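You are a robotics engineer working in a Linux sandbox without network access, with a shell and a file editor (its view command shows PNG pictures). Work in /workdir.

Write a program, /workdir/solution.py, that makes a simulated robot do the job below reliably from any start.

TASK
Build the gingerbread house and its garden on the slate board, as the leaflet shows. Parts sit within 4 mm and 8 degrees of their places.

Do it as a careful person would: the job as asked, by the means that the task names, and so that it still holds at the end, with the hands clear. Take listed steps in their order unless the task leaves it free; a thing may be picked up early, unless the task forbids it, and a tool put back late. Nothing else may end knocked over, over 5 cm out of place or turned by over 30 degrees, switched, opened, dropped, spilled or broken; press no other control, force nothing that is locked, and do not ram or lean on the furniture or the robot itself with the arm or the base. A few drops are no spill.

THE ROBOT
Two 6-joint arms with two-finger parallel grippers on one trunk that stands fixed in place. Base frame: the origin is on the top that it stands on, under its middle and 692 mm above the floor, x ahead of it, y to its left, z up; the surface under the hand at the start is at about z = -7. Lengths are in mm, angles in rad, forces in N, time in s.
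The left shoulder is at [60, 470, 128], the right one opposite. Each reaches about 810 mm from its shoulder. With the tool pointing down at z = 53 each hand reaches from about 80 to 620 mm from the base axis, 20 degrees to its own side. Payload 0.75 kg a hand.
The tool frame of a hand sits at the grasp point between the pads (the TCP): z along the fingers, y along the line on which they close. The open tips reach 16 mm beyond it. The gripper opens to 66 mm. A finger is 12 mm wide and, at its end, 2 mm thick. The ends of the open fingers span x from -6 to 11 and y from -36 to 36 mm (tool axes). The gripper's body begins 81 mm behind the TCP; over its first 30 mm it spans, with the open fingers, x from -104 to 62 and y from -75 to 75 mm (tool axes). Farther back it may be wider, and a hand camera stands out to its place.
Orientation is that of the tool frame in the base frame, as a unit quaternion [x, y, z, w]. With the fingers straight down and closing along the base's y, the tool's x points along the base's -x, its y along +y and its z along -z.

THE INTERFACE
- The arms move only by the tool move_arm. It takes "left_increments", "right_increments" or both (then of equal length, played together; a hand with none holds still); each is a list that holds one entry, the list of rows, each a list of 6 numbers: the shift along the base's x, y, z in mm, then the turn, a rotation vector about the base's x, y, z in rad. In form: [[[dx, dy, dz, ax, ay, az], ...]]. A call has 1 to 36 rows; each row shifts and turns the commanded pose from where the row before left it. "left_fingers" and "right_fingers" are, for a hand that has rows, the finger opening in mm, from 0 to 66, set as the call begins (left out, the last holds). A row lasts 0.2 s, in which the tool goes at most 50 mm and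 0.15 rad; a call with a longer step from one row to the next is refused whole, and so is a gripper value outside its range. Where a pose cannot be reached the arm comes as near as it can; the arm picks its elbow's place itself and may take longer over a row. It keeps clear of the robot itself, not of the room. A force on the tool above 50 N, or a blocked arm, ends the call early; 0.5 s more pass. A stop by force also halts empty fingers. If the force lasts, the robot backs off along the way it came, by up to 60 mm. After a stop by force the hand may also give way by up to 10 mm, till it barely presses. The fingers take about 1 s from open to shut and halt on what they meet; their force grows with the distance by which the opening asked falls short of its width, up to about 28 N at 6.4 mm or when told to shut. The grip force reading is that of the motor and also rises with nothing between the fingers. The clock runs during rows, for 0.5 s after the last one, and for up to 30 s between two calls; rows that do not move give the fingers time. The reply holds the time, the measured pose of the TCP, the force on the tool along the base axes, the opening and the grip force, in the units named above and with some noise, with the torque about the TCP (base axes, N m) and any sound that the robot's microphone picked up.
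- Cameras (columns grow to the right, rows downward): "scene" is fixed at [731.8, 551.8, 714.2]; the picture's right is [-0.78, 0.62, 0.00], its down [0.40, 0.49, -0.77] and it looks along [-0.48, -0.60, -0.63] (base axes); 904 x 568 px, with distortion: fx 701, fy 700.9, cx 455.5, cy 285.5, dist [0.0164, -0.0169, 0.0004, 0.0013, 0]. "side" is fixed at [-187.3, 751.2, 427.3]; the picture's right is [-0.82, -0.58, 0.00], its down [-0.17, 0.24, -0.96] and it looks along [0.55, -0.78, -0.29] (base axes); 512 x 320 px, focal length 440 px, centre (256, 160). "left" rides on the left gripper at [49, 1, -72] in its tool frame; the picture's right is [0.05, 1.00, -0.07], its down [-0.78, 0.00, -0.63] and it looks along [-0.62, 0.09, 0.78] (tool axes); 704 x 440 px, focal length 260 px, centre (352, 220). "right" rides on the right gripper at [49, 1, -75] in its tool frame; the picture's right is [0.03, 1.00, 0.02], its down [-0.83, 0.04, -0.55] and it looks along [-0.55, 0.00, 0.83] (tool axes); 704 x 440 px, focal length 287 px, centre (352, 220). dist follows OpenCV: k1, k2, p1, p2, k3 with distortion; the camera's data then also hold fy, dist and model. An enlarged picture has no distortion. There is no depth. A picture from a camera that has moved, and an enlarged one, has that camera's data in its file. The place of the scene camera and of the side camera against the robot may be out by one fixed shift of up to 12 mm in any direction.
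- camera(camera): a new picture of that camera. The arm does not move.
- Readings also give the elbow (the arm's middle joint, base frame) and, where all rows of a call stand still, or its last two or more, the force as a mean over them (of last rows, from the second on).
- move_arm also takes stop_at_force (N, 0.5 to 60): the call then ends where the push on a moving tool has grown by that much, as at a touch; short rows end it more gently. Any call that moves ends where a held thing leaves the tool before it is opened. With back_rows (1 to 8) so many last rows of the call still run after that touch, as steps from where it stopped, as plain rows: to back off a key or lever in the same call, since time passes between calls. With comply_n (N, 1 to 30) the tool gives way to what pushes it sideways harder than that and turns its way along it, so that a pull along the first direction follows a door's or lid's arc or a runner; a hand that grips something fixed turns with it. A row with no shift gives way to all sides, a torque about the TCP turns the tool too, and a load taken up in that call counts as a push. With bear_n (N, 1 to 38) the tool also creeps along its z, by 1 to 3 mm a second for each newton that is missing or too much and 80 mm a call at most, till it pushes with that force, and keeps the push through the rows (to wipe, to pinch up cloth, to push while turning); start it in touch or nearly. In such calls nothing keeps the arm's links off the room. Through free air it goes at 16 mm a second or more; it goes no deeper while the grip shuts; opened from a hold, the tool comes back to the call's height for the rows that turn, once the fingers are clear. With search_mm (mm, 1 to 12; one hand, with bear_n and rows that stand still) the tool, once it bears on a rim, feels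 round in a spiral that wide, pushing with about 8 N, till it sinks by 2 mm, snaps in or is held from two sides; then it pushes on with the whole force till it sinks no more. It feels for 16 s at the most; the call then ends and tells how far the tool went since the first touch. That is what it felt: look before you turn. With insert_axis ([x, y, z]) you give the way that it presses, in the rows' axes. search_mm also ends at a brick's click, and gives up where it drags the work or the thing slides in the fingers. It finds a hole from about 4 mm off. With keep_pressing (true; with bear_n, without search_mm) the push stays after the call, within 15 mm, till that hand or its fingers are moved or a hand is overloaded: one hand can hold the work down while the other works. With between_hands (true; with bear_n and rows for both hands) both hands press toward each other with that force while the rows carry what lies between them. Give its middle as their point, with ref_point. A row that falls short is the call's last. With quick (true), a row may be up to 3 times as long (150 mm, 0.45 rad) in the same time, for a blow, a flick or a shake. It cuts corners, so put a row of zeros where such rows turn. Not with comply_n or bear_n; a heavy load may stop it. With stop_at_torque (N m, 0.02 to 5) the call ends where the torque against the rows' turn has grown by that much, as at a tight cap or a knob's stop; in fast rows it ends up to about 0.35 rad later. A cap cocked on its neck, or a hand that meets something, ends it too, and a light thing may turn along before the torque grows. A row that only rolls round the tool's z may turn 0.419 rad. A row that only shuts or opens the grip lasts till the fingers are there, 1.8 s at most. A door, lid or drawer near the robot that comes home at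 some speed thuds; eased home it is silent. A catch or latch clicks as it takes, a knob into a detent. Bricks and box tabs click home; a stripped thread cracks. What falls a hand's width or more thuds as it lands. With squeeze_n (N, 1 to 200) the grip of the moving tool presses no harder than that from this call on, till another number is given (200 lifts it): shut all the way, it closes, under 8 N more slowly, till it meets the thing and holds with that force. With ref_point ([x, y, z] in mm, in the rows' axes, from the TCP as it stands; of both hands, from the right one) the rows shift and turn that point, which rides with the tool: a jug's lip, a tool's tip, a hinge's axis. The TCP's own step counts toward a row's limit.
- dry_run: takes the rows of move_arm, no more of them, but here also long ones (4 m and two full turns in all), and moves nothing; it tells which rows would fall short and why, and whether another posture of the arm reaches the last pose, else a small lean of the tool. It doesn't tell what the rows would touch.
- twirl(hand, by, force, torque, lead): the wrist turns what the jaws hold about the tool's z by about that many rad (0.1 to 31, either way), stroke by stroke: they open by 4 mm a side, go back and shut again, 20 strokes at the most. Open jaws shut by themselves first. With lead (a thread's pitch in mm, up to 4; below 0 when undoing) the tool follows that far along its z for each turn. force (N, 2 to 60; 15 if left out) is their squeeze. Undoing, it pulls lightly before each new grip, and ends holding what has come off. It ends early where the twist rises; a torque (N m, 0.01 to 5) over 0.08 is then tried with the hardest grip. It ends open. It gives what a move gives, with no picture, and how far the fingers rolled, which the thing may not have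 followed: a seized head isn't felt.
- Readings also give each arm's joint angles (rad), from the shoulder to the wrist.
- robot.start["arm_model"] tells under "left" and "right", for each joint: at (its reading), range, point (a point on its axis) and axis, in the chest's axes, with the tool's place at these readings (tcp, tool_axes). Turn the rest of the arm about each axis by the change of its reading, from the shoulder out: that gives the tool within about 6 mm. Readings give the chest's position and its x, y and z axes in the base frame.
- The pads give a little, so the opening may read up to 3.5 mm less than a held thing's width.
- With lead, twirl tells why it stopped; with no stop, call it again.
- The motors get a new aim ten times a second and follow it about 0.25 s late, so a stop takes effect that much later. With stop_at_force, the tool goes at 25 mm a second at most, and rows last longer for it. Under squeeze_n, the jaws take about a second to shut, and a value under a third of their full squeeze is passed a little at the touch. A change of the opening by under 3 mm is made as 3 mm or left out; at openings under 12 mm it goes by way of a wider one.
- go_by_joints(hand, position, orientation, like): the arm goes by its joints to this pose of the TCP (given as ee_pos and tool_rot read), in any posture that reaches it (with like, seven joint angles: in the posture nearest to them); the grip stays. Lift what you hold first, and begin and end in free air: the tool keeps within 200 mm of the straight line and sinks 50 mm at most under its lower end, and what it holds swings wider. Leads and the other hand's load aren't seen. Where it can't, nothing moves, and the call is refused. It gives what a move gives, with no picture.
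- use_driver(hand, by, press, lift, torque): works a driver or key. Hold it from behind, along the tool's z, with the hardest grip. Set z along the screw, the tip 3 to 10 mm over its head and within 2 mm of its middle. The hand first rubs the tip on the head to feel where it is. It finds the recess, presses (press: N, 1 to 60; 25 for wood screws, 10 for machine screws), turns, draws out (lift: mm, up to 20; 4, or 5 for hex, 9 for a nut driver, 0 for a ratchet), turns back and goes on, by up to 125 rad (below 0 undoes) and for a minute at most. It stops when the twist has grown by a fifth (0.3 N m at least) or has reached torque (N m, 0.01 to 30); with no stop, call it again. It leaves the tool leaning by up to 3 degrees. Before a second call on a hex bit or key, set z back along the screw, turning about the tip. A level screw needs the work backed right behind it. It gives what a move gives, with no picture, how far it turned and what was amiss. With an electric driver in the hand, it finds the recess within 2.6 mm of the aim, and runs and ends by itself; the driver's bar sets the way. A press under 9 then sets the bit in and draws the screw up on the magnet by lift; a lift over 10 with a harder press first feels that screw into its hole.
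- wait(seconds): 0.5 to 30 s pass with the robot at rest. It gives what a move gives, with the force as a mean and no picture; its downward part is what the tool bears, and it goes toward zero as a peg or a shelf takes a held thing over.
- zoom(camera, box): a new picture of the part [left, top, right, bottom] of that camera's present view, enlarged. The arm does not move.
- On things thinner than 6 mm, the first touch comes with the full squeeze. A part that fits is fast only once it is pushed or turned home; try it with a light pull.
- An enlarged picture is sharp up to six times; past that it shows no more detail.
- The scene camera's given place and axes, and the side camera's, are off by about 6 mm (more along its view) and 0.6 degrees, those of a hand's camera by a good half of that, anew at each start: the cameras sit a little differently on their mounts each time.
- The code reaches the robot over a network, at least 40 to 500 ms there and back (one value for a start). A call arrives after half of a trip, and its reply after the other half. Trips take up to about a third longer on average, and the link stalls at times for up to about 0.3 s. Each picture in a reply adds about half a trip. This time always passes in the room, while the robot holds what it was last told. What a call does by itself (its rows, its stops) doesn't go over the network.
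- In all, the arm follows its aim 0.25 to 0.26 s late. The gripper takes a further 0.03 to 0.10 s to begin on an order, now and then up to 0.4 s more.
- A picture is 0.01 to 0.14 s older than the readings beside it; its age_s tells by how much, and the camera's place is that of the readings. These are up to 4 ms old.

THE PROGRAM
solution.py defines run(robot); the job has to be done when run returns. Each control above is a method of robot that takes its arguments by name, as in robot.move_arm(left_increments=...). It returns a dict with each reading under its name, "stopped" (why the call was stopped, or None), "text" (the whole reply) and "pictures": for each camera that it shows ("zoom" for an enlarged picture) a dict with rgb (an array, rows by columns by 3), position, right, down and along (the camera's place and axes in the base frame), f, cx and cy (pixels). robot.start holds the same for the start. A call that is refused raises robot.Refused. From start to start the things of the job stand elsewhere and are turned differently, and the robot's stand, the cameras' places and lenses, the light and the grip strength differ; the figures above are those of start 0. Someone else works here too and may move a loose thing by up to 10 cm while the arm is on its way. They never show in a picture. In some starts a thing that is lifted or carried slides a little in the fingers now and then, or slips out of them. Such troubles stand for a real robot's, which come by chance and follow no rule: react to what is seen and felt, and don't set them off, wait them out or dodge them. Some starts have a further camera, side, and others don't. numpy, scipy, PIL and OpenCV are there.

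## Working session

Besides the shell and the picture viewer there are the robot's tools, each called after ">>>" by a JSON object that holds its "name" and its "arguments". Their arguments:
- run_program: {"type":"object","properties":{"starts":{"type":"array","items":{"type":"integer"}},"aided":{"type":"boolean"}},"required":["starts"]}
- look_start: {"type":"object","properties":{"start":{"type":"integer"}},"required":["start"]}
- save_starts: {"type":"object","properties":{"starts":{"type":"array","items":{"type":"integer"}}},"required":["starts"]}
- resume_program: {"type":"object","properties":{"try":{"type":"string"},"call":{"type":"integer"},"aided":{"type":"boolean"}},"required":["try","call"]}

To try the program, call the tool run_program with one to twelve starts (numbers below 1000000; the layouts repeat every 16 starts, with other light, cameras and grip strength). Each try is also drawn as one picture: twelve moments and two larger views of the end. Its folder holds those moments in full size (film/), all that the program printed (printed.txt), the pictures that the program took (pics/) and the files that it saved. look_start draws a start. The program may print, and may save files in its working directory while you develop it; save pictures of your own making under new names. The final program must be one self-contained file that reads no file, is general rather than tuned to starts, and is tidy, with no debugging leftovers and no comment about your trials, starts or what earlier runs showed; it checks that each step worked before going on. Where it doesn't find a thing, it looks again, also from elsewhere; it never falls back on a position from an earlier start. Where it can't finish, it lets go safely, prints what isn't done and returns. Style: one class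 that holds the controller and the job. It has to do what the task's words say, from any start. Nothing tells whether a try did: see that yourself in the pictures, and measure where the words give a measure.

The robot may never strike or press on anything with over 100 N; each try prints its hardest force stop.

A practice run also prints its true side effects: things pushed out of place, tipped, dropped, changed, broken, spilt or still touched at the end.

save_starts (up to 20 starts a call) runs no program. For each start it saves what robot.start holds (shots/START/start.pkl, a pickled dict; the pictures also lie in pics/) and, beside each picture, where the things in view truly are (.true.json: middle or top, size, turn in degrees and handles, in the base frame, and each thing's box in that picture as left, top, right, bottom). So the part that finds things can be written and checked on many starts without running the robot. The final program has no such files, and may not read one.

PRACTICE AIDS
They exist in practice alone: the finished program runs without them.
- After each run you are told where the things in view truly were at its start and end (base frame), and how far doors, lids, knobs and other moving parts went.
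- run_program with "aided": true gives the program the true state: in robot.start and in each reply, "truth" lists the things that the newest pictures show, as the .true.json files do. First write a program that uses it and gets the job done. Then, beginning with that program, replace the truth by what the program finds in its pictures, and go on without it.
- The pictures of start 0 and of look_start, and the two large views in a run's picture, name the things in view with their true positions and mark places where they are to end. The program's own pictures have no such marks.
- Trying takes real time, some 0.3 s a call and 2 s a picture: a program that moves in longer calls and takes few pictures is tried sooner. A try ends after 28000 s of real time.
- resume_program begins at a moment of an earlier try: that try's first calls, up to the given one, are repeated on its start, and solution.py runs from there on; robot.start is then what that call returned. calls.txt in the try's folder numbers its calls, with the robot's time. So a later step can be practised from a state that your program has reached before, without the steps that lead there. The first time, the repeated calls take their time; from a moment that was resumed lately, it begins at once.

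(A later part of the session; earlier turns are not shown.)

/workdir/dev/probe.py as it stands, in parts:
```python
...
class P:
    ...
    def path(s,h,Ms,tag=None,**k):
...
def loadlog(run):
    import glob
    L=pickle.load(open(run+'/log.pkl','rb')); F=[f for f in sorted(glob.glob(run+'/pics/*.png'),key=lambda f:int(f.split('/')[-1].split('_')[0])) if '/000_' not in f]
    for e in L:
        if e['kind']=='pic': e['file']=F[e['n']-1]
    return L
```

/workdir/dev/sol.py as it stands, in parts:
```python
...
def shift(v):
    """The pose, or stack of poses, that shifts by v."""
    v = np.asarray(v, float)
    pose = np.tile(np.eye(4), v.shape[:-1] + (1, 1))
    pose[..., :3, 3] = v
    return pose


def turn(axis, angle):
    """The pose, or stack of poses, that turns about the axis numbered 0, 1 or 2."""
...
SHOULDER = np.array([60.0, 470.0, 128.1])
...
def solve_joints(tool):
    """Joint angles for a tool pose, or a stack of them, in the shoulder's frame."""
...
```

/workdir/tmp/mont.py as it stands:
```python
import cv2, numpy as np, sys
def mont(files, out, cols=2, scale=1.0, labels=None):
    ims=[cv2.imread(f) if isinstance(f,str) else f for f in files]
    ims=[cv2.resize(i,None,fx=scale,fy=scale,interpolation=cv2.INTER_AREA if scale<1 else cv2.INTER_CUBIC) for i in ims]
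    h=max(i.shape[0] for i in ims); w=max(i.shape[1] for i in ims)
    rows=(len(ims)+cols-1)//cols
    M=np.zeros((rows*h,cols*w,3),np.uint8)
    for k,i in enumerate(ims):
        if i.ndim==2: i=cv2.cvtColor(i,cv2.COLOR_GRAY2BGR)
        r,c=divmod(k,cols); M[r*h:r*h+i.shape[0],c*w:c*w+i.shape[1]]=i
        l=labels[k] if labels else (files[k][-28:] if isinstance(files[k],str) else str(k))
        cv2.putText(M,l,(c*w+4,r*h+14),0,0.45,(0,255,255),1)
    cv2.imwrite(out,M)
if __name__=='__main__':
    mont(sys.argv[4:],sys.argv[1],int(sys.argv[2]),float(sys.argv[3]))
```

```bash
cd /workdir && cat src/50_see.py src/60_find.py
```

```text
    # ------------------------------------------------------------------------------------------ seeing

    def snap(self, name, points=None, rim=25):
        """A picture from a camera, enlarged onto the points if any are given; None if it can't see them."""
        camera = self.cameras[name]
        pose = self.lens_pose(camera)
        low, high = np.zeros(2), camera.size
        if points is not None:
            pixels, depth = project(Record(pose=pose, f=camera.f, centre=camera.centre), points)
            if not in_frame(camera, pixels, depth).any():
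                return None
            half = np.maximum(np.ptp(pixels, axis=0) / 2 + rim * camera.f / max(depth.mean(), 50), camera.size / 12)
            half = camera.size * min((half / camera.size).max(), 0.5)
            middle = np.clip((pixels.min(0) + pixels.max(0)) / 2, half, camera.size - half)
            low, high = middle - half, middle + half
        data = self.robot.zoom(camera=name, box=[int(round(v)) for v in (*low, *high)])["pictures"]["zoom"]
        return self.develop(camera, data)

    def develop(self, camera, data):
        rgb = cv2.GaussianBlur(np.asarray(data["rgb"], np.float32), (0, 0), 0.7)
        return Record(camera=camera, rgb=rgb, tones=np.stack([warmth(rgb) / FULL_WARMTH, light(rgb) / FULL_LIGHT], -1),
                      f=data["f"], centre=np.array([data["cx"], data["cy"]]) - 0.5, size=np.array(rgb.shape[1::-1]),
                      q=camera.arm.q if camera.arm else None, stands=self.stands(), pose=self.lens_pose(camera))

    def stands(self):
        return [(arm, arm.q, arm.gap) for arm in self.arms]

    def behind_robot(self, eye, points, stands):
        """Which of the points the arms hide from the eye."""
        hidden = np.zeros(len(points), bool)
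        for arm, q, gap in stands:
            back = inverse(self.links(arm, q))
            eyes, ends = carry(back, eye), carry(back, points)
            own = length(eyes[5]) < 110
            for link, planes in LINK_SOLIDS[:5] if own else LINK_SOLIDS:
                hidden |= crosses(planes, eyes[link], ends[link], 5)
            for side, planes in FINGER_SOLIDS:
                hidden |= crosses(planes, eyes[5] - Y * side * gap / 2, ends[5] - Y * side * gap / 2, 1.2 if own else 2.5)
        return hidden

    def first_hits(self, eye, points):
        """How far behind each point the eye's ray meets a thing (below 0: before it), and its stuff."""
        first, stuff = np.full(len(points), np.inf), np.full(len(points), TABLE)
        for thing in self.things:
            back = inverse(self.model(thing))
            at, met = shape_hits(thing.shape, carry(back, eye), (points - eye) @ back[:3, :3].T)
            first, stuff = np.minimum(at, first), np.where(at < first, met, stuff)
        return (first - 1) * length(points - eye), stuff

    def edge_points(self, thing, eye, samples):
        """Where these samples of the thing's edges show from the eye, and their normals across the view.
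        A normal leads out of the thing, or at a crease away from the face that looks upwards."""
        model = self.model(thing)
        point, along, first, second = np.moveaxis(thing.shape.edges[samples] @ model[:3, :3].T / self.scale, 1, 0)
        point = point * self.scale + model[:3, 3]
        view = unit(point - eye)
        crease = dot(first, view) * dot(second, view) > 0
        outward = np.where(crease[:, None], np.sign(first - second)[:, 2:] * (second - first), first + second)
        normal = unit(np.cross(along, view))
        normal *= np.sign(dot(normal, outward))[:, None]
        bulge = np.where(crease[:, None], unit(first + second), normal) - (first + second) / (1 + dot(first, second))[:, None]
        return point + thing.shape.bevel[samples, None] * self.scale * bulge, normal

    def outlines(self, picture, things, most=140):
        """For each of the things, the samples of its edges that should stand out in the picture."""
        eye, drafts = picture.pose[:3, 3], []
        for thing in things:
            model = self.model(thing)
            point, along, first, second = np.moveaxis(thing.shape.edges, 1, 0)
            view, up = unit(point - carry(inverse(model), eye)), unit(model[2, :3])
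            shown = np.array([dot(first, view), dot(second, view)])
            rise = np.array([first @ up, second @ up])
            lit = ((rise > 0.6) & (shown < -0.25)).any(0)
            crease = lit & (shown < -0.2).all(0) & (rise.min(0) < 0.3) & np.isin(thing.shape.stuff, (GINGER, WOOD))
            pixels, depth = project(picture, carry(model, point))
            samples = np.flatnonzero(((shown[0] * shown[1] < 0) | crease) & (np.abs(dot(along, view)) < 0.95)
                                     & in_frame(picture, pixels, depth) & (depth < 2.2 * picture.f))
            limit = most * (2 + 3 * (len(thing.shape.solids) > 1))
            if len(samples) > limit:
                samples = samples[np.linspace(0, len(samples) - 1, limit).astype(int)]
            if len(samples):
                drafts.append((thing, samples, crease[samples], lit[samples], *self.edge_points(thing, eye, samples)))
        if not drafts:
            return []
        beside = np.concatenate([point + 1.2 * normal * ~crease[:, None] for _, _, crease, _, point, normal in drafts])
        gaps, stuffs = self.first_hits(eye, beside)
        gaps[self.behind_robot(eye, beside, picture.stands)] = -np.inf
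        cuts, found = np.cumsum([len(draft[1]) for draft in drafts])[:-1], []
        for (thing, samples, crease, lit, point, normal), gap, behind in zip(drafts, np.split(gaps, cuts), np.split(stuffs, cuts)):
            stuff = thing.shape.stuff[samples]
            step = crease | (lit & (behind == stuff) & (gap > 3) & (stuff != CLIP))
            cues = np.where(step, BRIGHTER, CUES[stuff, behind])
            kept = (cues != NO_CUE) & (gap > np.where(stuff == CLIP, 2, -2))
            if kept.sum() >= 4:
                found.append(Record(thing=thing, picture=picture, samples=samples[kept], cues=cues[kept],
                                    points=point[kept], normals=normal[kept]))
        return found

    def linearise(self, track):
        """Works out how the track's points move across their normals, in pixels, as the state changes."""
        picture = track.picture
        track.pixels, depth = project(picture, track.points)
        flat = (track.normals @ picture.pose[:3, :3])[:, :2]
        track.across, track.grain = unit(flat), picture.f / depth
        gain = track.normals * (track.grain / length(flat))[:, None]
        track.rows = np.c_[gain, np.cross(track.points, gain), dot(gain, track.points)]
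        track.motion = self.thing_motion(track.thing) - self.lens_motion(picture)
        track.state = self.state

    def fuse(self, pictures, things):
        """Fits the state to the things' outlines in the pictures. Each thing is left with the count of its
        edge samples that should show and the share that did; things that don't match are left out."""
        for picture in pictures:
            picture.pose = self.lens_pose(picture.camera, picture.q)
        tracks = [track for picture in pictures for track in self.outlines(picture, things)]
        prior = self.state
        for thing in things:
            thing.shown, thing.matched = 0, 0.0
        while tracks:
            covariance = self.settle_tracks(pictures, tracks)
            for thing in things:
                hits = [track.hits for track in tracks if track.thing is thing]
                if hits:
                    thing.shown, thing.matched = sum(map(len, hits)), np.concatenate(hits).mean()
            sound = [track for track in tracks if track.thing.matched > 0.4]
            if len(sound) == len(tracks):
                self.covariance = covariance
                break
            tracks, self.state = sound, prior
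        for picture in pictures:
            picture.pose = self.lens_pose(picture.camera, picture.q)
        return tracks

    def settle_tracks(self, pictures, tracks):
        """Draws the outlines onto the edges near them, with an ever narrower reach."""
        prior = self.state
        for round_, breadth in enumerate(np.geomspace(1.3, 0.06, 9)):
            for picture in pictures if round_ % 3 == 0 else ():
                picture.pose = self.lens_pose(picture.camera, picture.q)
            for track in tracks:
                if round_ % 3 == 0:
                    track.points, track.normals = self.edge_points(track.thing, track.picture.pose[:3, 3], track.samples)
                    self.linearise(track)
                    doubt = track.motion @ self.covariance @ track.motion.T
                    track.doubt = np.minimum(np.sqrt(np.abs(dot(track.rows @ doubt, track.rows))), 16)
                    track.noise = np.hypot(0.45, 0.15 * track.grain)
                    reach = (2.2 * breadth * track.doubt + 3 * track.noise).max() + 1
                    track.where, track.fit = edge_candidates(track.picture, track.pixels, track.across, track.cues, reach)
                width = np.hypot(1.5 * track.noise, breadth * track.doubt)
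                expected = track.rows @ (track.motion @ (self.state - track.state))
                votes = track.fit * np.exp(-0.5 * ((track.where - expected[:, None]) / width[:, None]) ** 2)
                total = votes.sum(1)
                track.offsets, track.hits = dot(votes, track.where) / (total + 1e-12), total > 0.12
                track.weights = total / (total + 0.15) * (1.5 / width) ** 2 / (1 + len(total) / 40)
            self.state, covariance = self.correct(prior, tracks)
        return covariance

    def outline_scores(self, tracks, motions, width):
        """For each rigid motion of the tracks' outlines, the summed contrast across them."""
        total = np.zeros(len(motions))
        for track in tracks:
            picture = track.picture
            reach = np.maximum(width, 1.3 * length(track.points - picture.pose[:3, 3]) / picture.f)[:, None]
            lens = np.c_[np.eye(3)[:, :2] * picture.f, np.r_[picture.centre, 1]] @ inverse(picture.pose)[:3]
            views = (lens @ motions).astype(np.float32).reshape(-1, 4)
            pixels = []
            for points in (track.points - reach * track.normals, track.points + reach * track.normals):
                seen = (views @ np.c_[points, np.ones(len(points))].T.astype(np.float32)).reshape(len(motions), 3, -1)
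                pixels.append(np.moveaxis(seen[:, :2] / np.maximum(seen[:, 2:], 1), 1, -1))
            total += contrast(picture, *pixels, track.cues).sum(1)
        return total

    def search(self, things, pictures, frame, spread, count=1200):
        """The rigid motion of the things, within about this spread along and about the frame's axes, that
        lays their outlines best on the pictures; and the mean contrast there."""
        tracks = [track for picture in pictures for track in self.outlines(picture, things, 25 + 60 // len(things))]
        if not tracks:
            return np.eye(4), 0.0
        tries = self.random.uniform(-1, 1, (count, 6)) * spread
        tries[0] = 0
        for width, share in ((3.0, 0.15), (2.2, 0.08), (1.5, 0.04), (1.0, 0.02), (0.7, 0)):
            scores = self.outline_scores(tracks, frame @ twist(tries) @ inverse(frame), width)
            best = tries[np.argsort(-scores)[:10]]
            tries = np.r_[best, np.repeat(best, 18, 0) + self.random.normal(size=(180, 6)) * spread * share]
        return frame @ twist(best[0]) @ inverse(frame), scores.max() / sum(len(track.cues) for track in tracks)

    # ----------------------------------------------------------------------------------------- finding

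    def find_board(self, pictures):
        """Finds the board by its clips, and fits the arms' and cameras' errors to where they show."""
        clips = self.board.shape.clips
        matches = [match_clips(picture, clips, self.table + SLAB + 6) for picture in pictures]
        matches = [match for match in matches if match]
        groups = [[b for b in matches if abs(a.place - b.place) < 130 and abs(np.angle(a.factor / b.factor)) < 0.4]
                  for a in matches]
        matches = max(groups, key=lambda group: sum(len(match.found) for match in group), default=[])
        if sum(len(match.found) for match in matches) < 10:
            return False
        place, factor = np.mean([(match.place, match.factor) for match in matches], 0)
        self.put(self.board, shift((place.real, place.imag, self.table)) @ turn(2, np.angle(factor)),
                 ON_TABLE * (8, 8, 1, 1, 1, 4))
        prior = self.state
        for tolerance in (100, 30, 10, 5, 3, 3):
            tracks = []
            for match in matches:
                picture = match.picture
                picture.pose = self.lens_pose(picture.camera, picture.q)
                points = np.repeat(carry(self.model(self.board), clips[match.found]), 2, 0)
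                axes = np.tile(picture.pose[:3, :2].T, (len(match.found), 1))
                track = Record(thing=self.board, picture=picture, points=points,
                               normals=unit(np.cross(axes, points - picture.pose[:3, 3])))
                self.linearise(track)
                track.offsets = dot(np.repeat(match.pixels, 2, 0) - track.pixels, track.across)
                track.weights = 0.25 / (1 + (track.offsets / tolerance) ** 2)
                tracks.append(track)
            self.state, covariance = self.correct(prior, tracks)
        self.covariance = covariance
        self.fuse_each([match.picture for match in matches], [self.board])
        for picture in pictures:
            picture.pose = self.lens_pose(picture.camera, picture.q)
        return True

    def fuse_each(self, pictures, things):
        """Fuses pictures that were taken at different stands of the arms."""
        for picture in pictures:
            self.fuse([picture], things)
            for arm in self.arms:
                self.forget(arm.index[24:], JOINT_NOISE)

    def unhidden(self, picture):
        """A mask, eight times coarser than the picture, of where no arm is in the way."""
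        if not hasattr(picture, "clear"):
            pixels = np.stack(np.meshgrid(*(np.arange(0, n + 8, 8) for n in picture.size)), -1)
            rays = np.insert((pixels - picture.centre) / picture.f, 2, 1, axis=-1).reshape(-1, 3)
            hidden = self.behind_robot(picture.pose[:3, 3], carry(picture.pose, 3000 * rays), picture.stands)
            picture.clear = ~ndimage.binary_dilation(hidden.reshape(pixels.shape[:2]))
        return picture.clear

    def level_map(self, pictures, images, cell, height):
        """The mean of the images over a level grid at this height, from those pictures that see it."""
        points, total, count = map_points(cell, self.table + height), 0.1, 0.4
        for picture, image in zip(pictures, images):
            pixels, depth = project(picture, points)
            seen = in_frame(picture, pixels, depth, 1) & pick(self.unhidden(picture), pixels / 8)
            total, count = total + seen * pick(image, pixels), count + seen
        return (total / count).astype(np.float32)

    def likely_poses(self, layers, cell, reach, turns, count):
        """The level poses at which templates fit their maps best. Each layer is a map and a function that
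        gives the signed distance of points (x, y) from the thing's section at that height."""
        span = np.arange(-(reach // cell), reach // cell + 1) * cell
        grid = np.stack(np.meshgrid(span, span, indexing="ij"), -1)
        scores = []
        for yaw in turns:
            score = 0
            for image, section in layers:
                distance = section(grid @ turn(2, yaw)[:2, :2])
                inside, around = distance <= 0, (distance > 3) & (distance < 18)
                kernel = inside / max(inside.sum(), 1) - 0.6 * around / around.sum()
                score = score + cv2.filter2D(image, -1, kernel.astype(np.float32), borderType=cv2.BORDER_CONSTANT)
            scores.append(score / len(layers))
        scores = np.array(scores)
        peaks = np.argwhere((scores == ndimage.maximum_filter(scores, (5, 9, 9), mode="wrap")) & (scores > 0.25))
        peaks = peaks[np.argsort(-scores[tuple(peaks.T)])[:count]]
        return [(scores[k, i, j], shift((*(MAP_LOW + (i * cell, j * cell)), self.table)) @ turn(2, turns[k]))
                for k, i, j in peaks]

    def find_rack(self, rack, pictures):
        """Finds a rack as a brown oblong of its size; whatever stands in it moves with it."""
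        half = rack.shape.high[:2] * self.scale
        images = [cv2.morphologyEx(brownness(picture, 0.3), cv2.MORPH_CLOSE, np.ones((7, 7))) for picture in pictures]
        layers = [(self.level_map(pictures, images, 5, height * self.scale) ** 2, lambda xy: (np.abs(xy) - half).max(-1))
                  for height in (3, RACK_TOP)]
        before = self.pose(rack) if self.riders(rack) else None
        others = [self.middle(other) for other in self.racks if other is not rack and self.knows(other)]
        results = []
        for fit, pose in self.likely_poses(layers, 5, 175, np.arange(36) * np.pi / 36, 8):
            if any(length(pose[:3, 3] - other) < 110 for other in others) or len(results) == 3:
                continue
            if before is not None and pose[:3, 0] @ before[:3, 0] < 0:
                pose = pose @ turn(2, np.pi)
            self.put(rack, pose, ON_TABLE)
            motion, score = self.search([rack] + self.riders(rack), self.best_views(pictures, rack, 5), pose,
                                        (16, 16, 0, 0, 0, 0.1), 800)
            results.append((score + fit, score, motion @ pose))
        _, score, pose = max(results, key=lambda result: result[0], default=(0, 0, before))
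        if pose is not None:
            self.put(rack, pose, ON_TABLE * (0.3, 0.3, 1, 1, 1, 0.4))
        return score > 0.2

    def knows(self, thing):
        return any(other is thing for other in self.things)

    def best_views(self, pictures, thing, count):
        """Those of the pictures that show the most of the thing."""
        points = carry(self.model(thing), self.random.uniform(thing.shape.low, thing.shape.high, (60, 3)))

        def worth(picture):
            pixels, depth = project(picture, points)
            seen = in_frame(picture, pixels, depth) & pick(self.unhidden(picture), pixels / 8)
            return (seen * np.minimum(picture.f / np.maximum(depth, 50), 1.5)).mean()
        return [picture for picture in sorted(pictures, key=worth, reverse=True)[:count] if worth(picture) > 0.1]

    def read_rack(self, rack, parts, pictures):
        """Works out which of the parts stands in which slot of the rack, and where along it. Gives the
        lead of that reading over the next best one."""
        slots = [self.pose(rack) @ self.sized(shift((0, y, RACK_FLOOR))) for y in rack.shape.slots]
        kinds = sorted({part.kind for part in parts})
        standing_in = {}
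        for _ in range(3):
            scores, poses = np.zeros((len(slots), len(parts))), {}
            for (i, base), kind in itertools.product(enumerate(slots), kinds):
                things, self.trial.shape = self.things, self.shapes[kind]
                self.things = [thing for thing in things if thing is not standing_in.get(i)
                               and (standing_in or thing.on is not rack)]
                self.put(self.trial, base, np.zeros(6))
                tracks = [track for picture in pictures for track in self.outlines(picture, [self.trial], 400)]
                self.things = things
                offsets = np.arange(-30, 30.1, 0.75)
                tries = base @ shift(np.outer(offsets, X))
                fits = self.outline_scores(tracks, tries @ inverse(base), 1.3) - 0.25 * np.abs(offsets)
                poses[i, kind] = tries[fits.argmax()]
                scores[i, [part.kind == kind for part in parts]] = fits.max() - 0.35 * sum(len(t.cues) for t in tracks)
            rows, columns = linear_sum_assignment(-scores)
            settled = all(i in standing_in and standing_in[i].kind == parts[j].kind for i, j in zip(rows, columns))
            standing_in = {i: parts[j] for i, j in zip(rows, columns)}
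            for i, part in standing_in.items():
                self.put(part, poses[i, part.kind], IN_SLOT, on=rack)
            if settled:
                break
        return min(scores[i, j] + scores[k, m] - scores[i, m] - scores[k, j] for (i, j), (k, m)
                   in itertools.combinations(zip(rows, columns), 2) if parts[j].kind != parts[m].kind)

    def find_candy(self, pictures):
        """Finds the candy stick as a strip of red and white stripes."""
        candy, half = self.candy, np.array([62, 5]) * self.scale
        images = [stripiness(picture) for picture in pictures]
        results = []
        for lift in (0, 8, 18, 28):
            layer = self.level_map(pictures, images, 4, lift + CANDY_RADIUS), lambda xy: (np.abs(xy) - half).max(-1)
            results += [(fit, shift(lift * Z) @ pose)
                        for fit, pose in self.likely_poses([layer], 4, 88, np.arange(36) * np.pi / 36, 1)]
        if not results:
            return False
        pose, pivot = max(results, key=lambda result: result[0])[1], candy.shape.middle * self.scale
        self.put(candy, pose, LYING, pivot=pivot)
        views = self.best_views(pictures, candy, 6)
        motion, score = self.search([candy], views, pose @ shift(pivot), (10, 5, 5, 0, 0.18, 0.08))
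        self.put(candy, motion @ pose, LYING * (1, 0.5, 1, 0, 1, 1), pivot=pivot)
        self.fuse_each(views, [candy])
        return score > 0.35

    def map_room(self, pictures):
        """Maps whatever else stands on the table. Space counts as free where the cameras see through it to
        the bare table or to a known thing; what is left over unexplained ground is in the way."""
        ground = map_points(ROOM_CELL, self.table)
        heights = (np.arange(60) + 0.5) * ROOM_CELL
        if self.vacant is None:
            self.vacant = np.zeros(ground.shape[:2] + heights.shape, np.float32)
        for picture in pictures:
            through = np.where(bare_table(picture), np.float32(np.inf), np.float32(0))
            for thing in self.things:
                pixels, depth = project(picture, carry(self.model(thing), thing.shape.edges[::3, 0]))
                if depth.min() > 30:
                    patch = np.zeros(through.shape, np.uint8)
                    cv2.fillConvexPoly(patch, cv2.convexHull(pixels.astype(np.int32)), 1)
                    through = np.maximum(through, cv2.dilate(patch, np.ones((9, 9))) * np.float32(depth.max()))
            i, j, k = np.nonzero(self.vacant < 2)
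            pixels, depth = project(picture, ground[i, j] + np.outer(heights[k], Z))
            seen = in_frame(picture, pixels, depth, 1) & pick(self.unhidden(picture), pixels / 8)
            self.vacant[i, j, k] += seen * np.where(depth < pick(through, pixels), 1, -0.2)
        filled = self.vacant < 0.3
        for thing in self.things:
            local = carry(inverse(self.model(thing)), ground + Z * (self.middle(thing)[2] - self.table))
            filled[(np.maximum(thing.shape.low - local, local - thing.shape.high) < 14).all(-1)] = False
        footing = ndimage.binary_opening(filled[..., 1] & filled[..., 2], np.ones((3, 3)))
        filled &= ndimage.binary_dilation(footing, iterations=2)[..., None] & (self.vacant < 0)
        filled = ndimage.binary_opening(filled, np.ones((2, 2, 2)))
        rooted = ndimage.binary_propagation(filled & (heights < 40), mask=ndimage.binary_dilation(filled, iterations=2))
        self.skyline = ((filled & rooted) * heights).max(-1)
        self.room = ndimage.distance_transform_edt(heights > self.skyline[..., None]) * ROOM_CELL - ROOM_CELL / 2
```

```bash
cd /workdir && cat dev/off.py; cat dev/probe_survey.py; cat dev/probe.py; ls dev tmp runs
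```

```text
"""offline replay of the survey probes"""
import os; os.environ['OPENBLAS_NUM_THREADS']='1'
import sys,glob,time,pickle; sys.path[:0]=['/workdir/dev','/workdir/tmp']
from sol import *
import probe,u
from mont import mont
cv2.setNumThreads(1)
np.set_printoptions(precision=1,suppress=True,linewidth=200)
def setup(n):
    run=sorted(glob.glob(f'/workdir/runs/0[01][09]_start{n}'))[-1]; L=probe.loadlog(run)
    st=dict(L[0]['r']); st['pictures']={c:u.load(f'{run}/pics/000_{c}.png') for c in('scene','left','right')}
    b=Builder(Record(start=st)); P={}; truth={}
    for e in L:
        if e['kind']!='pic': continue
        for a in b.arms: b.read(a,e['r'])
        for t in e['truth']: truth[t['name'],tuple(np.round(np.array(t['centre'])/15))]=t
        if e['tag']!='scene': P.setdefault(e['tag'],[]).append(b.develop(b.cameras[e['cam']],u.load(e['file'])))
    return b,P,list(truth.values())
def err(b,t,truth):
    key={'board':'slate board','wide rack':'wide biscuit','narrow rack':'narrow biscuit'}.get(t.kind,t.kind)
    G=getattr(b,'G',np.eye(4)); m=carry(G,b.middle(t)); c=min([x for x in truth if key in x['name']],key=lambda x:length(x['centre']-m),default=None)
    if c is None: return np.full(4,np.nan)
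    p=G@b.pose(t); return np.r_[m-c['centre'],(np.degrees(np.arctan2(p[1,0],p[0,0]))-c['yaw']+90)%180-90]
def draw(b,pic,things=None,k=2,tracks=None):
    im=cv2.resize(pic.rgb[:,:,::-1],None,fx=k,fy=k,interpolation=cv2.INTER_CUBIC).clip(0,255).astype(np.uint8)
    for t in b.outlines(pic,things or b.things) if tracks is None else [t for t in tracks if t.picture is pic]:
        t.points,t.normals=b.edge_points(t.thing,pic.pose[:3,3],t.samples); b.linearise(t); w,f=edge_candidates(pic,t.pixels,t.across,t.cues,3)
        ok=(f*np.exp(-.5*(w/(1.5*np.hypot(.45,.15*t.grain))[:,None])**2)).sum(1)>.12
        for p,o in zip(t.pixels,ok): cv2.circle(im,tuple(np.round((p+.5)*k*16-8).astype(int).tolist()),12,(0,255,0) if o else (255,0,255),-1,cv2.LINE_AA,4)
    return im
def align(b,truth):
    b.G=np.eye(4); ts=[t for t in b.things if 'rack' not in t.kind]
    for _ in range(2):
        A=np.array([carry(b.G,b.middle(t)) for t in ts]); E=np.array([err(b,t,truth)[:3] for t in ts]); ok=length(E)<20; A=A[ok]; B=A-E[ok]
        R=np.eye(4); R[:3,:3]=Rotation.align_vectors(B-B.mean(0),A-A.mean(0))[0].as_matrix(); b.G=shift(B.mean(0))@R@shift(-A.mean(0))@b.G
def one(n):
    t0=time.time(); b,P,truth=setup(n); S=P['survey']+P['scenefull']
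    ok=[b.find_board(S)]+[b.find_rack(r,S) for r in b.racks]; lead=[]
    tb=[t for t in truth if t['name']=='slate board'][0]
    b.fuse_each(S,b.things)
    for p in P['rack']: p.pose=b.lens_pose(p.camera,p.q)
    for r in b.racks:
        V=b.best_views(P['rack'],r,4); b.fuse_each(V,[r,b.board]); lead.append(b.read_rack(r,r.stock,V)); b.fuse_each(V,[r]+r.stock)
    for p in S: p.pose=b.lens_pose(p.camera,p.q)
    ok.append(b.find_candy(S)); b.map_room(S); align(b,truth)
    print(n,np.array(ok,int),f"s {b.scale/((tb['size'][0]+tb['size'][1])/550):.4f}",err(b,b.board,truth),'lead',np.array(lead,int),*[np.abs([err(b,p,truth) for p in r.stock]).max(0) for r in b.racks],'candy',err(b,b.candy,truth) if b.knows(b.candy) else '',f'{time.time()-t0:.0f}s',flush=True)
    return b,P,truth
def job(n):
    b,P,truth=one(n); b.robot=None; pickle.dump((b,{k:[p.pose for p in v] for k,v in P.items()}),open(f'/workdir/tmp/st{n}.pkl','wb'))
def restore(n):
    _,P,truth=setup(n); b,poses=pickle.load(open(f'/workdir/tmp/st{n}.pkl','rb'))
    for k in P:
        for p,m in zip(P[k],poses[k]): p.pose=m
    return b,P,truth
if __name__=='__main__':
    import multiprocessing as mp
    mp.Pool(2).map(job,[int(a) for a in sys.argv[1:]] or range(96,112),1)
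import sys; sys.path.insert(0,'/workdir/dev')
from probe import *
ST=[(190,220,320,100,28,0),(280,240,320,55,25,10),(190,210,310,-10,8,-12),(310,210,310,-90,12,0),(330,210,320,-150,25,-15),(310,330,320,-185,38,0)]
def both(p,Ms):
    a={h:ik(h,p.cmd[h]) for h in SH}; b={h:ik(h,Ms[h]) for h in SH}; n=1
    while True:
        P={h:[fk(h,a[h]+(b[h]-a[h])*i/n) for i in range(n+1)] for h in SH}
        R={h:[np.r_[B[:3,3]-A[:3,3],rv(B[:3,:3]@A[:3,:3].T)] for A,B in zip(P[h],P[h][1:])]+[np.zeros(6)] for h in SH}
        if all(np.linalg.norm(r[:3])<45 and np.linalg.norm(r[3:])<.148 for h in SH for r in R[h]): break
        n+=1
    p.cmd=dict(Ms); p.r=p.robot.move_arm(**{h+'_increments':[np.array(R[h]).tolist()] for h in SH}); p.rec('move',p.r,tag=None)
    if p.r['stopped'] or max(np.linalg.norm(p.r[h+'_ee_pos']-Ms[h][:3,3]) for h in SH)>25: print('short')
def run(robot):
    p=P(robot)
    for h in SH: p.cmd[h][:3,:3]=down(0)
    th={}
    try:
        both(p,{h:T(down(0),[300,(1 if h=='left' else -1)*200,310]) for h in SH})
        for x,y,z,a,t,r in ST:
            both(p,{h:T(down(a*s,t,r*s),[x,y*s,z]) for h,s in(('left',1),('right',-1))})
            for h in SH:
                c=p.pic(h,tag='survey'); th.update({t['name']:t for t in p.truth})
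                ps=[t['centre'] for t in p.truth if t['name'].startswith('ginger') and (t['centre'][1]>0)==(h=='left')]
                if len(ps)>3:
                    try: p.zoom_at(h,c,np.mean(ps,0),150,tag='rack')
                    except robot.Refused: pass
        c=p.pic('scene',tag='scene'); p.pic('scene',[0,0,904,568],tag='scenefull')
    finally: p.save()
import time,pickle,numpy as np,cv2
from kin import *
class P:
    def __init__(s,robot):
        s.robot=robot; s.r=robot.start; s.log=[]; s.t0=time.time(); s.n=0
        s.cmd={h:pose(s.r,h) for h in SH}; s.truth=robot.start.get('truth'); s.rec('start',s.r)
    def rec(s,kind,r,**k):
        s.log.append(dict(kind=kind,real=time.time()-s.t0,r={a:b for a,b in r.items() if a not in('pictures','truth')},cmd={h:c.copy() for h,c in s.cmd.items()},**k))
    def path(s,h,Ms,tag=None,**k):
        rows=[]
        for M in Ms:
            c=s.cmd[h]; rows.append([float(x) for x in np.r_[M[:3,3]-c[:3,3],rv(M[:3,:3]@c[:3,:3].T)]]); s.cmd[h]=M
        if 'f' in k: k[h+'_fingers']=k.pop('f')
        for i in range(0,len(rows),36):
            s.r=s.robot.move_arm(**{h+'_increments':[rows[i:i+36]]},**k); s.rec('move',s.r,hand=h,tag=tag)
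            if s.r['stopped']: print('STOP',s.r['text']); s.cmd[h]=pose(s.r,h); break
        return s.r
    def go(s,h,M,hold=1,v=30,**k):
        c=s.cmd[h]; d=M[:3,3]-c[:3,3]; w=rv(M[:3,:3]@c[:3,:3].T)
        n=int(max(1,np.ceil(np.linalg.norm(d)/v),np.ceil(np.linalg.norm(w)/0.14)))
        return s.path(h,[T(ex(w*i/n)@c[:3,:3],c[:3,3]+d*i/n) for i in range(1,n+1)]+[M]*hold,**k)
    def goj(s,h,M,hold=1,**k):
        a=ik(h,s.cmd[h]); b=ik(h,M); assert (b>LO).all() and (b<HI).all(),b
        n=1
        while True:
            Ms=[fk(h,a+(b-a)*i/n) for i in range(n+1)]
            if all(np.linalg.norm(A[:3,3]-B[:3,3])<40 and np.linalg.norm(rv(A[:3,:3].T@B[:3,:3]))<0.145 for A,B in zip(Ms,Ms[1:])): break
            n+=1
        return s.path(h,Ms[1:]+[M]*hold,**k)
    def pic(s,c,box=None,tag=None):
        r=s.robot.camera(camera=c) if box is None else s.robot.zoom(camera=c,box=[int(b) for b in box])
        p=dict(r['pictures']['zoom' if box is not None else c]); s.n+=1
        rgb=p.pop('rgb'); s.rec('pic',s.r,cam=c,n=s.n,box=box,truth=r.get('truth'),pic=p,tag=tag); p=dict(p,rgb=rgb)
        if r.get('truth'): s.truth=r['truth']
        return p
    def zoom_at(s,c,cam,X,rad,tag=None):
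        d=np.array(X)-cam['position']; z=d@cam['along']; u=cam['f']*(d@cam['right'])/z+cam['cx']; v=cam['f']*(d@cam['down'])/z+cam['cy']; k=cam['f']*rad/z
        H,W=cam['rgb'].shape[:2]
        return s.pic(c,[max(0,u-k),max(0,v-k),min(W,u+k),min(H,v+k)],tag)
    def save(s): pickle.dump(s.log,open('log.pkl','wb'))
def loadlog(run):
    import glob
    L=pickle.load(open(run+'/log.pkl','rb')); F=[f for f in sorted(glob.glob(run+'/pics/*.png'),key=lambda f:int(f.split('/')[-1].split('_')[0])) if '/000_' not in f]
    for e in L:
        if e['kind']=='pic': e['file']=F[e['n']-1]
    return L
dev:
__pycache__
kin.py
off.py
probe.py
probe_geo.py
probe_survey.py
sol.py
vis0.py

runs:
002_start1
003_start13
004_start0
005_start11
005_start6
006_start11
007_start11
008_start101
008_start96
009_start100
009_start101
009_start102
009_start103
009_start104
009_start105
009_start106
009_start107
009_start96
009_start97
009_start98
009_start99
010_start108
010_start109
010_start110
010_start111

tmp:
a.png
b.png
cal.py
cal2.pkl
cal2.py
fitparts.py
fitshape.py
fr.py
maps.py
mont.py
pnp.pkl
pnp.py
rectall.py
st100.pkl
st101.pkl
st102.pkl
st103.pkl
st104.pkl
st105.pkl
st106.pkl
st107.pkl
st108.pkl
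st109.pkl
st110.pkl
st111.pkl
st96.pkl
st97.pkl
st98.pkl
st99.pkl
u.py
views.pkl
```

View /workdir/start0/pics/000_scene.png

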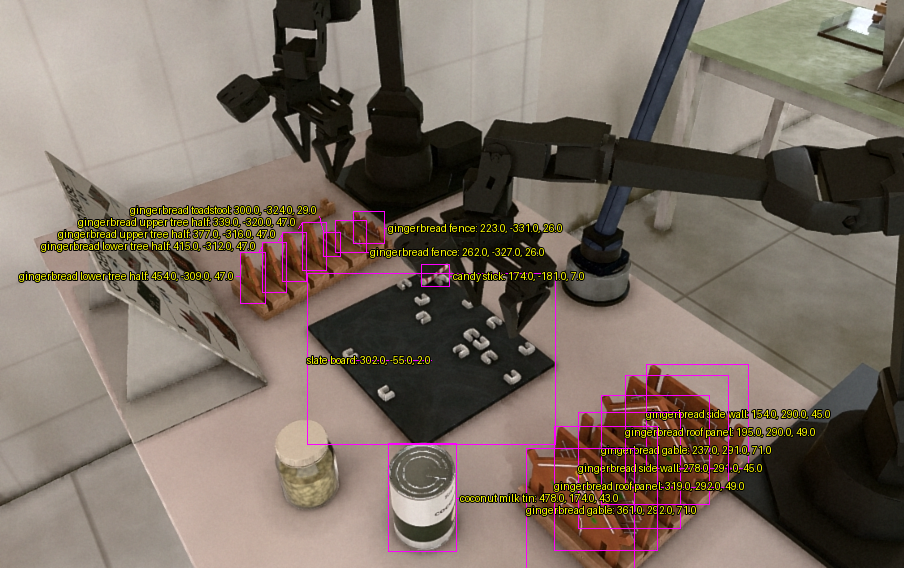

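```bash
cd /workdir && ls runs/002_start1/pics runs/003_start13/pics runs/004_start0/pics | head -120 | tr '\n' ' '; ls pics start0 start0/pics; cat dev/kin.py
```

```text
runs/002_start1/pics: 000_left.json 000_left.png 000_right.json 000_right.png 000_scene.json 000_scene.png 000_side.json 000_side.png  runs/003_start13/pics: 000_left.json 000_left.png 000_right.json 000_right.png 000_scene.json 000_scene.png 000_side.json 000_side.png 001_zoom.json 001_zoom.png 002_zoom.json 002_zoom.png 003_zoom.json 003_zoom.png 004_zoom.json 004_zoom.png 005_zoom.json 005_zoom.png 006_zoom.json 006_zoom.png 007_zoom.json 007_zoom.png 008_zoom.json 008_zoom.png 009_zoom.json 009_zoom.png 010_zoom.json 010_zoom.png 011_left.json 011_left.png  runs/004_start0/pics: 000_left.json 000_left.png 000_right.json 000_right.png 000_scene.json 000_scene.png 000_side.json 000_side.png 003_scene.json 003_scene.png 004_zoom.json 004_zoom.png 005_zoom.json 005_zoom.png 006_zoom.json 006_zoom.png 007_zoom.json 007_zoom.png 010_left.json 010_left.png 012_left.json 012_left.png 015_left.json 015_left.png 017_left.json 017_left.png 020_left.json 020_left.png 022_left.json 022_left.png 024_left.json 024_left.png 027_left.json 027_left.png 029_left.json 029_left.png 032_left.json 032_left.png 033_zoom.json 033_zoom.png 035_left.json 035_left.png 038_left.json 038_left.png 040_left.json 040_left.png 042_left.json 042_left.png 044_left.json 044_left.png 047_left.json 047_left.png 049_left.json 049_left.png 051_left.json 051_left.png 053_left.json 053_left.png 056_left.json 056_left.png 058_left.json 058_left.png 060_left.json 060_left.png 062_left.json 062_left.png 065_left.json 065_left.png 067_left.json 067_left.png 069_left.json 069_left.png 071_left.json 071_left.png 074_left.json 074_left.png 076_left.json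 pics:

start0:
pics

start0/pics:
000_left.json
000_left.png
000_right.json
000_right.png
000_scene.json
000_scene.png
000_side.json
000_side.png
import numpy as np, cv2
from scipy.spatial.transform import Rotation as Ro
SH={'left':np.array([60,470,128.1]),'right':np.array([60,-470,128.1])}
SG={'left':np.array([-1,1,1,-1,1,-1.]),'right':np.ones(6)}
def Rx(a): c,s=np.cos(a),np.sin(a); return np.array([[1,0,0],[0,c,-s],[0,s,c]])
def Ry(a): c,s=np.cos(a),np.sin(a); return np.array([[c,0,s],[0,1,0],[-s,0,c]])
def Rz(a): c,s=np.cos(a),np.sin(a); return np.array([[c,-s,0],[s,c,0],[0,0,1]])
def T(R=np.eye(3),p=(0,0,0)):
    M=np.eye(4); M[:3,:3]=R; M[:3,3]=p; return M
def inv(M): return T(M[:3,:3].T,-M[:3,:3].T@M[:3,3])
def rv(R): return Ro.from_matrix(R).as_rotvec()
def ex(w): return cv2.Rodrigues(np.array(w,float))[0]
def joints(r,h): return np.delete(np.array(r[h+'_joint angles']),2)*SG[h]
def pose(r,h): return T(Ro.from_quat(r[h+'_tool_rot']).as_matrix(),r[h+'_ee_pos'])
def chain(h,q):
    p=SH[h]; P=[p,p]; R=Rz(q[0]); A=[R[:,2],R[:,1],R[:,1]]
    R=R@Ry(q[1]); p=p+R@[60,0,300]; P.append(p)
    R=R@Ry(q[2]); p=p+R@[0,0,300]; P+= [p,p,p]; A.append(R[:,2])
    R=R@Rz(q[3]); A.append(R[:,1]); R=R@Ry(q[4]); A.append(R[:,2]); R=R@Rz(q[5])
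    return T(R,p+R@[0,0,199.8]),np.array(P),np.array(A)
def fk(h,q): return chain(h,q)[0]
def jac(h,q):
    M,P,A=chain(h,q); return np.r_[np.cross(A,M[:3,3]-P).T,A.T]
L1=np.hypot(60,300); A0=np.arctan2(60,300)
LO=np.array([-3.054,-1.815,0.035,-3.054,-1.8326,-3.054]); HI=np.array([3.054,1.2217,3.107,3.054,2.199,3.054])
def ik(h,M):
    w=M[:3,3]-199.8*M[:3,2]-SH[h]; q0=np.arctan2(w[1],w[0]); r=np.hypot(w[0],w[1]); d=np.hypot(r,w[2])
    c=(d*d-L1*L1-9e4)/(600*L1)
    if abs(c)>1: return None
    e=np.arccos(c); q1=np.arctan2(r,w[2])-np.arctan2(300*np.sin(e),L1+300*c)-A0; q2=e+A0
    W=(Rz(q0)@Ry(q1+q2)).T@M[:3,:3]
    return np.array([q0,q1,q2,np.arctan2(W[1,2],W[0,2]),np.arccos(np.clip(W[2,2],-1,1)),np.arctan2(W[2,1],-W[2,0])])
def down(yaw,tilt=0,roll=0): return Rz(np.radians(yaw))@Ry(np.pi+np.radians(tilt))@Rx(np.radians(roll))
```

```bash
cd /workdir && python3 tmp/mont.py tmp/a.png 3 0.75 runs/003_start13/pics/00[1-9]_zoom.png
```

```text
(no output)
```

View /workdir/tmp/a.png

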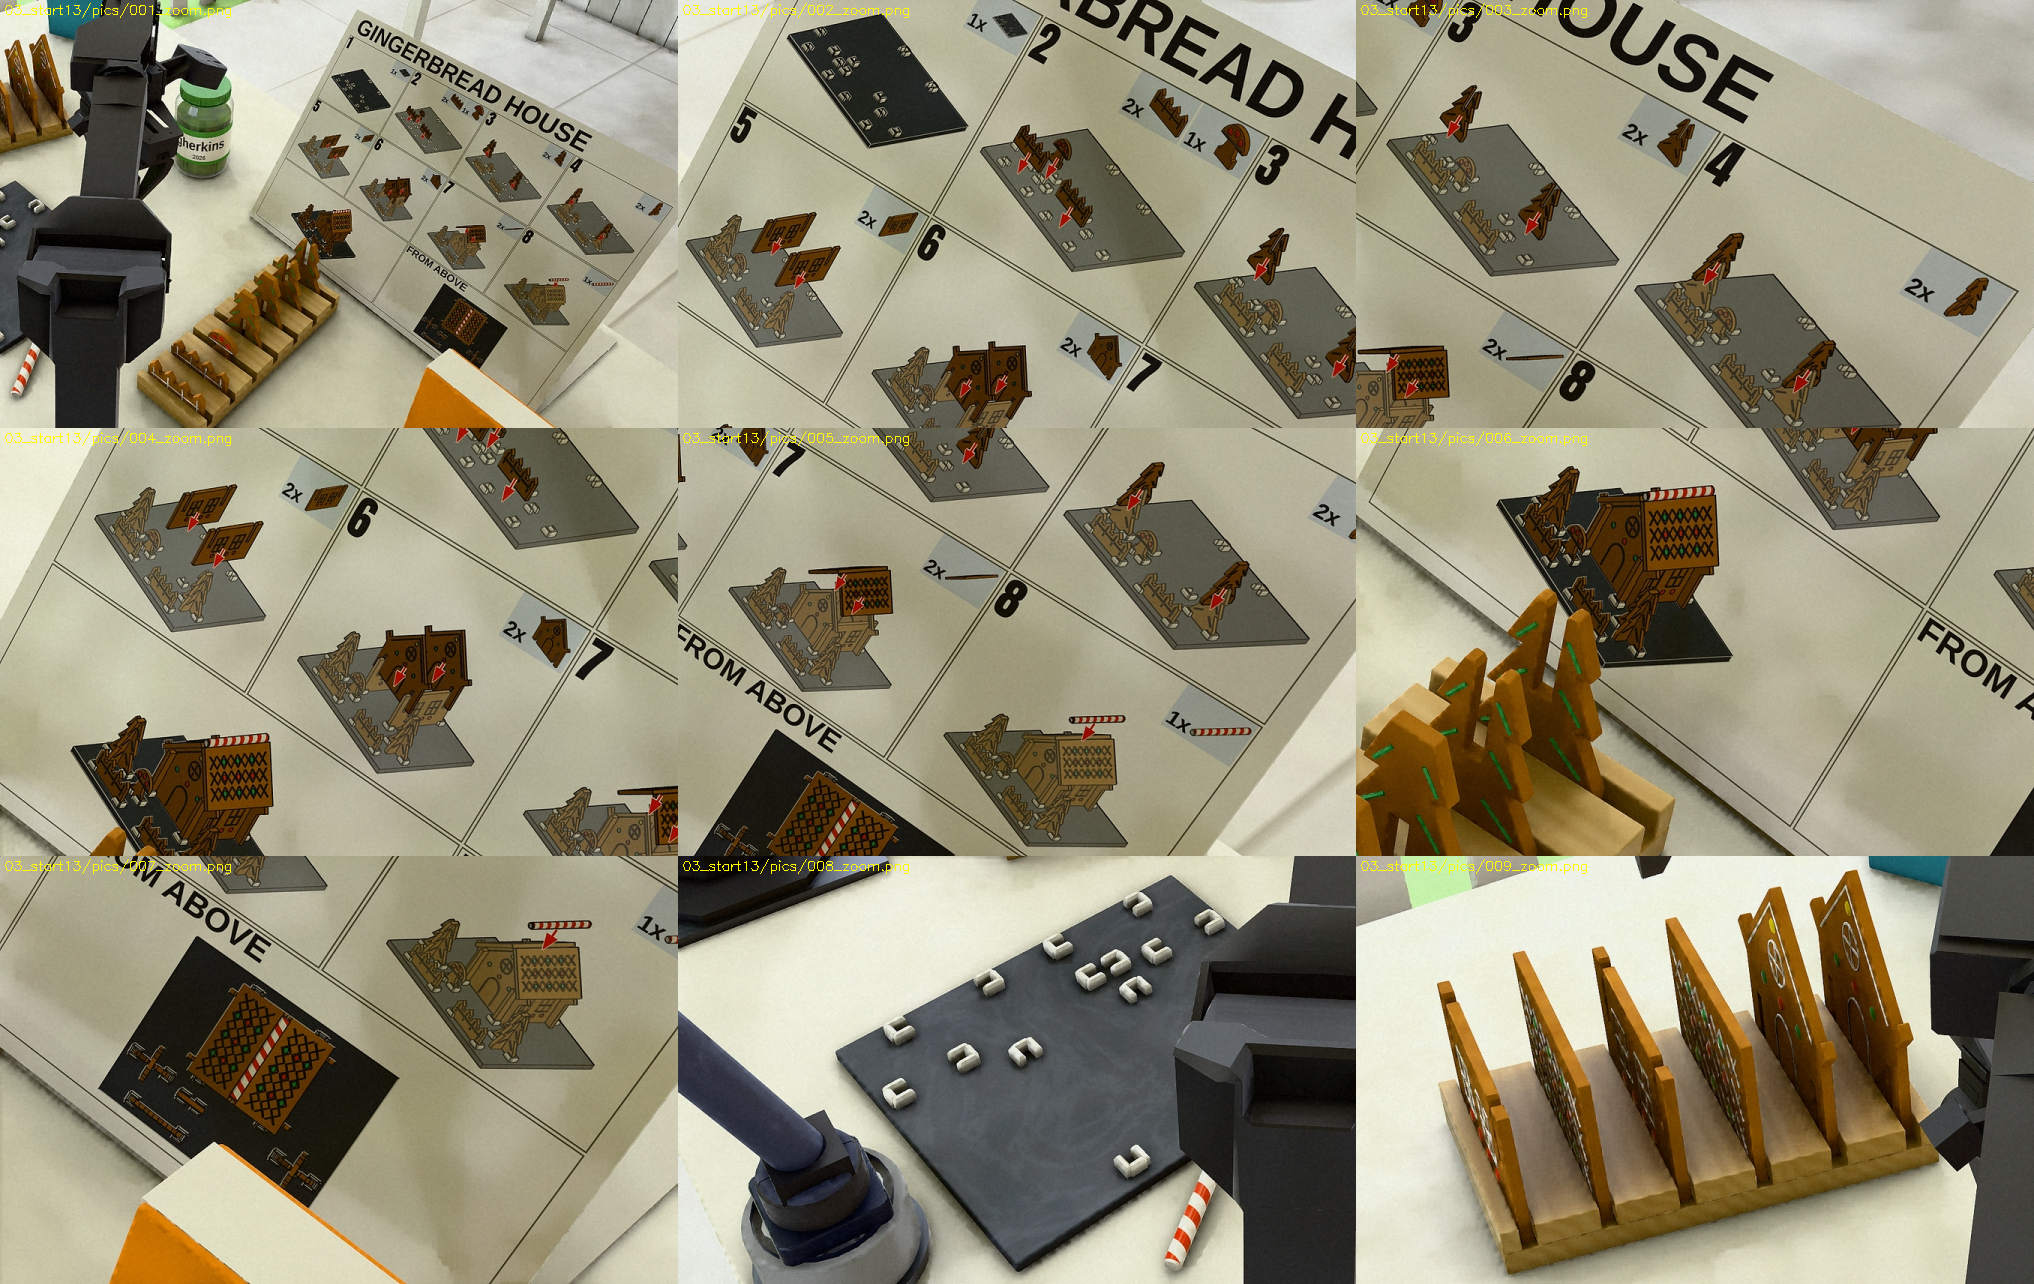

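```bash
cd /workdir && python3 - <<'E'
import sys; sys.path[:0]=['dev']
from sol import *
import probe,glob
np.set_printoptions(precision=2,suppress=True,linewidth=200)
for x,y,z,a,t,r in [(300,200,310,0,0,0),(190,220,320,100,28,0),(280,240,320,55,25,10),(190,210,310,-10,8,-12),(310,210,310,-90,12,0),(330,210,320,-150,25,-15),(310,330,320,-185,38,0),(256,200,323,0,-45,0)]:
    M=shift((x,y,z))@turn(2,np.radians(a))@turn(1,np.pi+np.radians(t))@turn(0,np.radians(r))
    print(solve_joints(shift(-SHOULDER)@M))
for run in sorted(glob.glob('runs/00[4-7]*')):
    try: L=probe.loadlog(run)
    except Exception as e: continue
    for e in L:
        if e['kind']=='move' and (e['r']['stopped'] or 'reach' in e['r']['text']): print(run,e['r']['stopped'],e['r']['text'][:400].split('\nt:')[0])
L=probe.loadlog('runs/009_start96'); print(L[1]['r']['text'][:300])
tr={}
for e in L:
    for t in e.get('truth') or []: tr[t['name']]=t
for t in tr.values(): print({k:v for k,v in t.items() if 'box' not in k})
E
```

```text
[-0.84  0.05  1.24  0.    1.86 -0.84]
[-0.95 -0.51  1.82 -0.21  1.39 -2.7 ]
[-0.54 -0.25  1.6  -0.44  1.62 -1.6 ]
[-1.12 -0.04  1.36  0.01  2.07 -0.92]
[-0.88  0.15  1.11  0.15  2.03  0.75]
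[-0.98 -0.15  1.51  0.4   1.47  1.72]
[-0.79 -0.57  1.92  0.43  1.28  2.42]
[-1.37 -0.27  1.74  0.77  1.5  -1.36]Traceback (most recent call last):
  File "<stdin>", line 12, in <module>
KeyError: 'text'
```

```bash
cd /workdir && python3 - <<'E'
import sys; sys.path[:0]=['dev']
from sol import *
import probe,glob
np.set_printoptions(precision=2,suppress=True,linewidth=200)
for run in sorted(glob.glob('runs/00[4-7]*')):
    try: L=probe.loadlog(run)
    except Exception as e: continue
    for e in L:
        if e['kind']=='move' and (e['r'].get('stopped') or 'reach' in e['r'].get('text','')): print(run,e['r']['stopped'],e['r'].get('text','')[:500].split('\nt:')[0])
L=probe.loadlog('runs/009_start96'); print(L[1]['r']['text'][:300])
tr={}
for e in L:
    for t in e.get('truth') or []: tr[t['name']]=t
for t in tr.values(): print({k:v for k,v in t.items() if 'box' not in k})
E
```

```text
t: 1.6
left_ee_pos: [304.6, 197.7, 303.0]
left_tool_rot: [0.001, 1.0, 0.016, -0.014]
left_ft_force: [0.1, 0.0, -7.3]
left_wrist_torque: [-0.2, -0.16, -0.06]
left_finger_gap: 65.9
left_grip_force: 0.1
left_joint angles: [0.84, 0.087, 0.0, 1.21, 0.0, 1.887, 0.836]
left_elbow: [117.0, 406.1, 422.2]
rig
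{'name': 'slate board', 'centre': [302.0, -55.0, 2.0], 'size': [289.0, 241.0, 18.0], 'yaw': -90.0, 'tilt': 0, 'foot_top_z': [-7.0, 11.0]}
{'name': 'gingerbread side wall', 'centre': [278.0, 291.0, 45.0], 'size': [135.0, 7.0, 77.0], 'yaw': -89.0, 'tilt': 0, 'foot_top_z': [6.0, 83.0]}
{'name': 'gingerbread gable', 'centre': [361.0, 292.0, 71.0], 'size': [150.0, 7.0, 130.0], 'yaw': 91.0, 'tilt': 0, 'foot_top_z': [6.0, 137.0]}
{'name': 'gingerbread lower tree half', 'centre': [454.0, -309.0, 47.0], 'size': [54.0, 7.0, 81.0], 'yaw': -84.0, 'tilt': 0, 'foot_top_z': [6.0, 87.0]}
{'name': 'gingerbread upper tree half', 'centre': [377.0, -316.0, 47.0], 'size': [54.0, 7.0, 81.0], 'yaw': -84.0, 'tilt': 0, 'foot_top_z': [6.0, 87.0]}
{'name': 'gingerbread fence', 'centre': [262.0, -327.0, 26.0], 'size': [77.0, 7.0, 39.0], 'yaw': 96.0, 'tilt': 0, 'foot_top_z': [6.0, 45.0]}
{'name': 'gingerbread toadstool', 'centre': [300.0, -324.0, 29.0], 'size': [40.0, 7.0, 45.0], 'yaw': 96.0, 'tilt': 0, 'foot_top_z': [6.0, 52.0]}
{'name': 'gingerbread roof panel', 'centre': [319.0, 292.0, 49.0], 'size': [135.0, 7.0, 85.0], 'yaw': -89.0, 'tilt': 0, 'foot_top_z': [6.0, 91.0]}
{'name': 'candy stick', 'centre': [177.0, -188.0, 8.0], 'size': [125.0, 12.0, 12.0], 'yaw': -159.0, 'tilt': 12, 'foot_top_z': [-8.0, 23.0]}
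{'name': 'wide biscuit rack', 'centre': [257.0, 291.0, 6.0], 'size': [145.0, 235.0, 27.0], 'yaw': -89.0, 'tilt': 0, 'foot_top_z': [-7.0, 20.0]}
{'name': 'coconut milk tin', 'centre': [478.0, 174.0, 43.0], 'size': [70.0, 70.0, 101.0], 'yaw': -137.0, 'tilt': 0, 'foot_top_z': [-7.0, 93.0]}
{'name': 'narrow biscuit rack', 'centre': [339.0, -320.0, 6.0], 'size': [96.0, 259.0, 27.0], 'yaw': -84.0, 'tilt': 0, 'foot_top_z': [-7.0, 20.0]}
```

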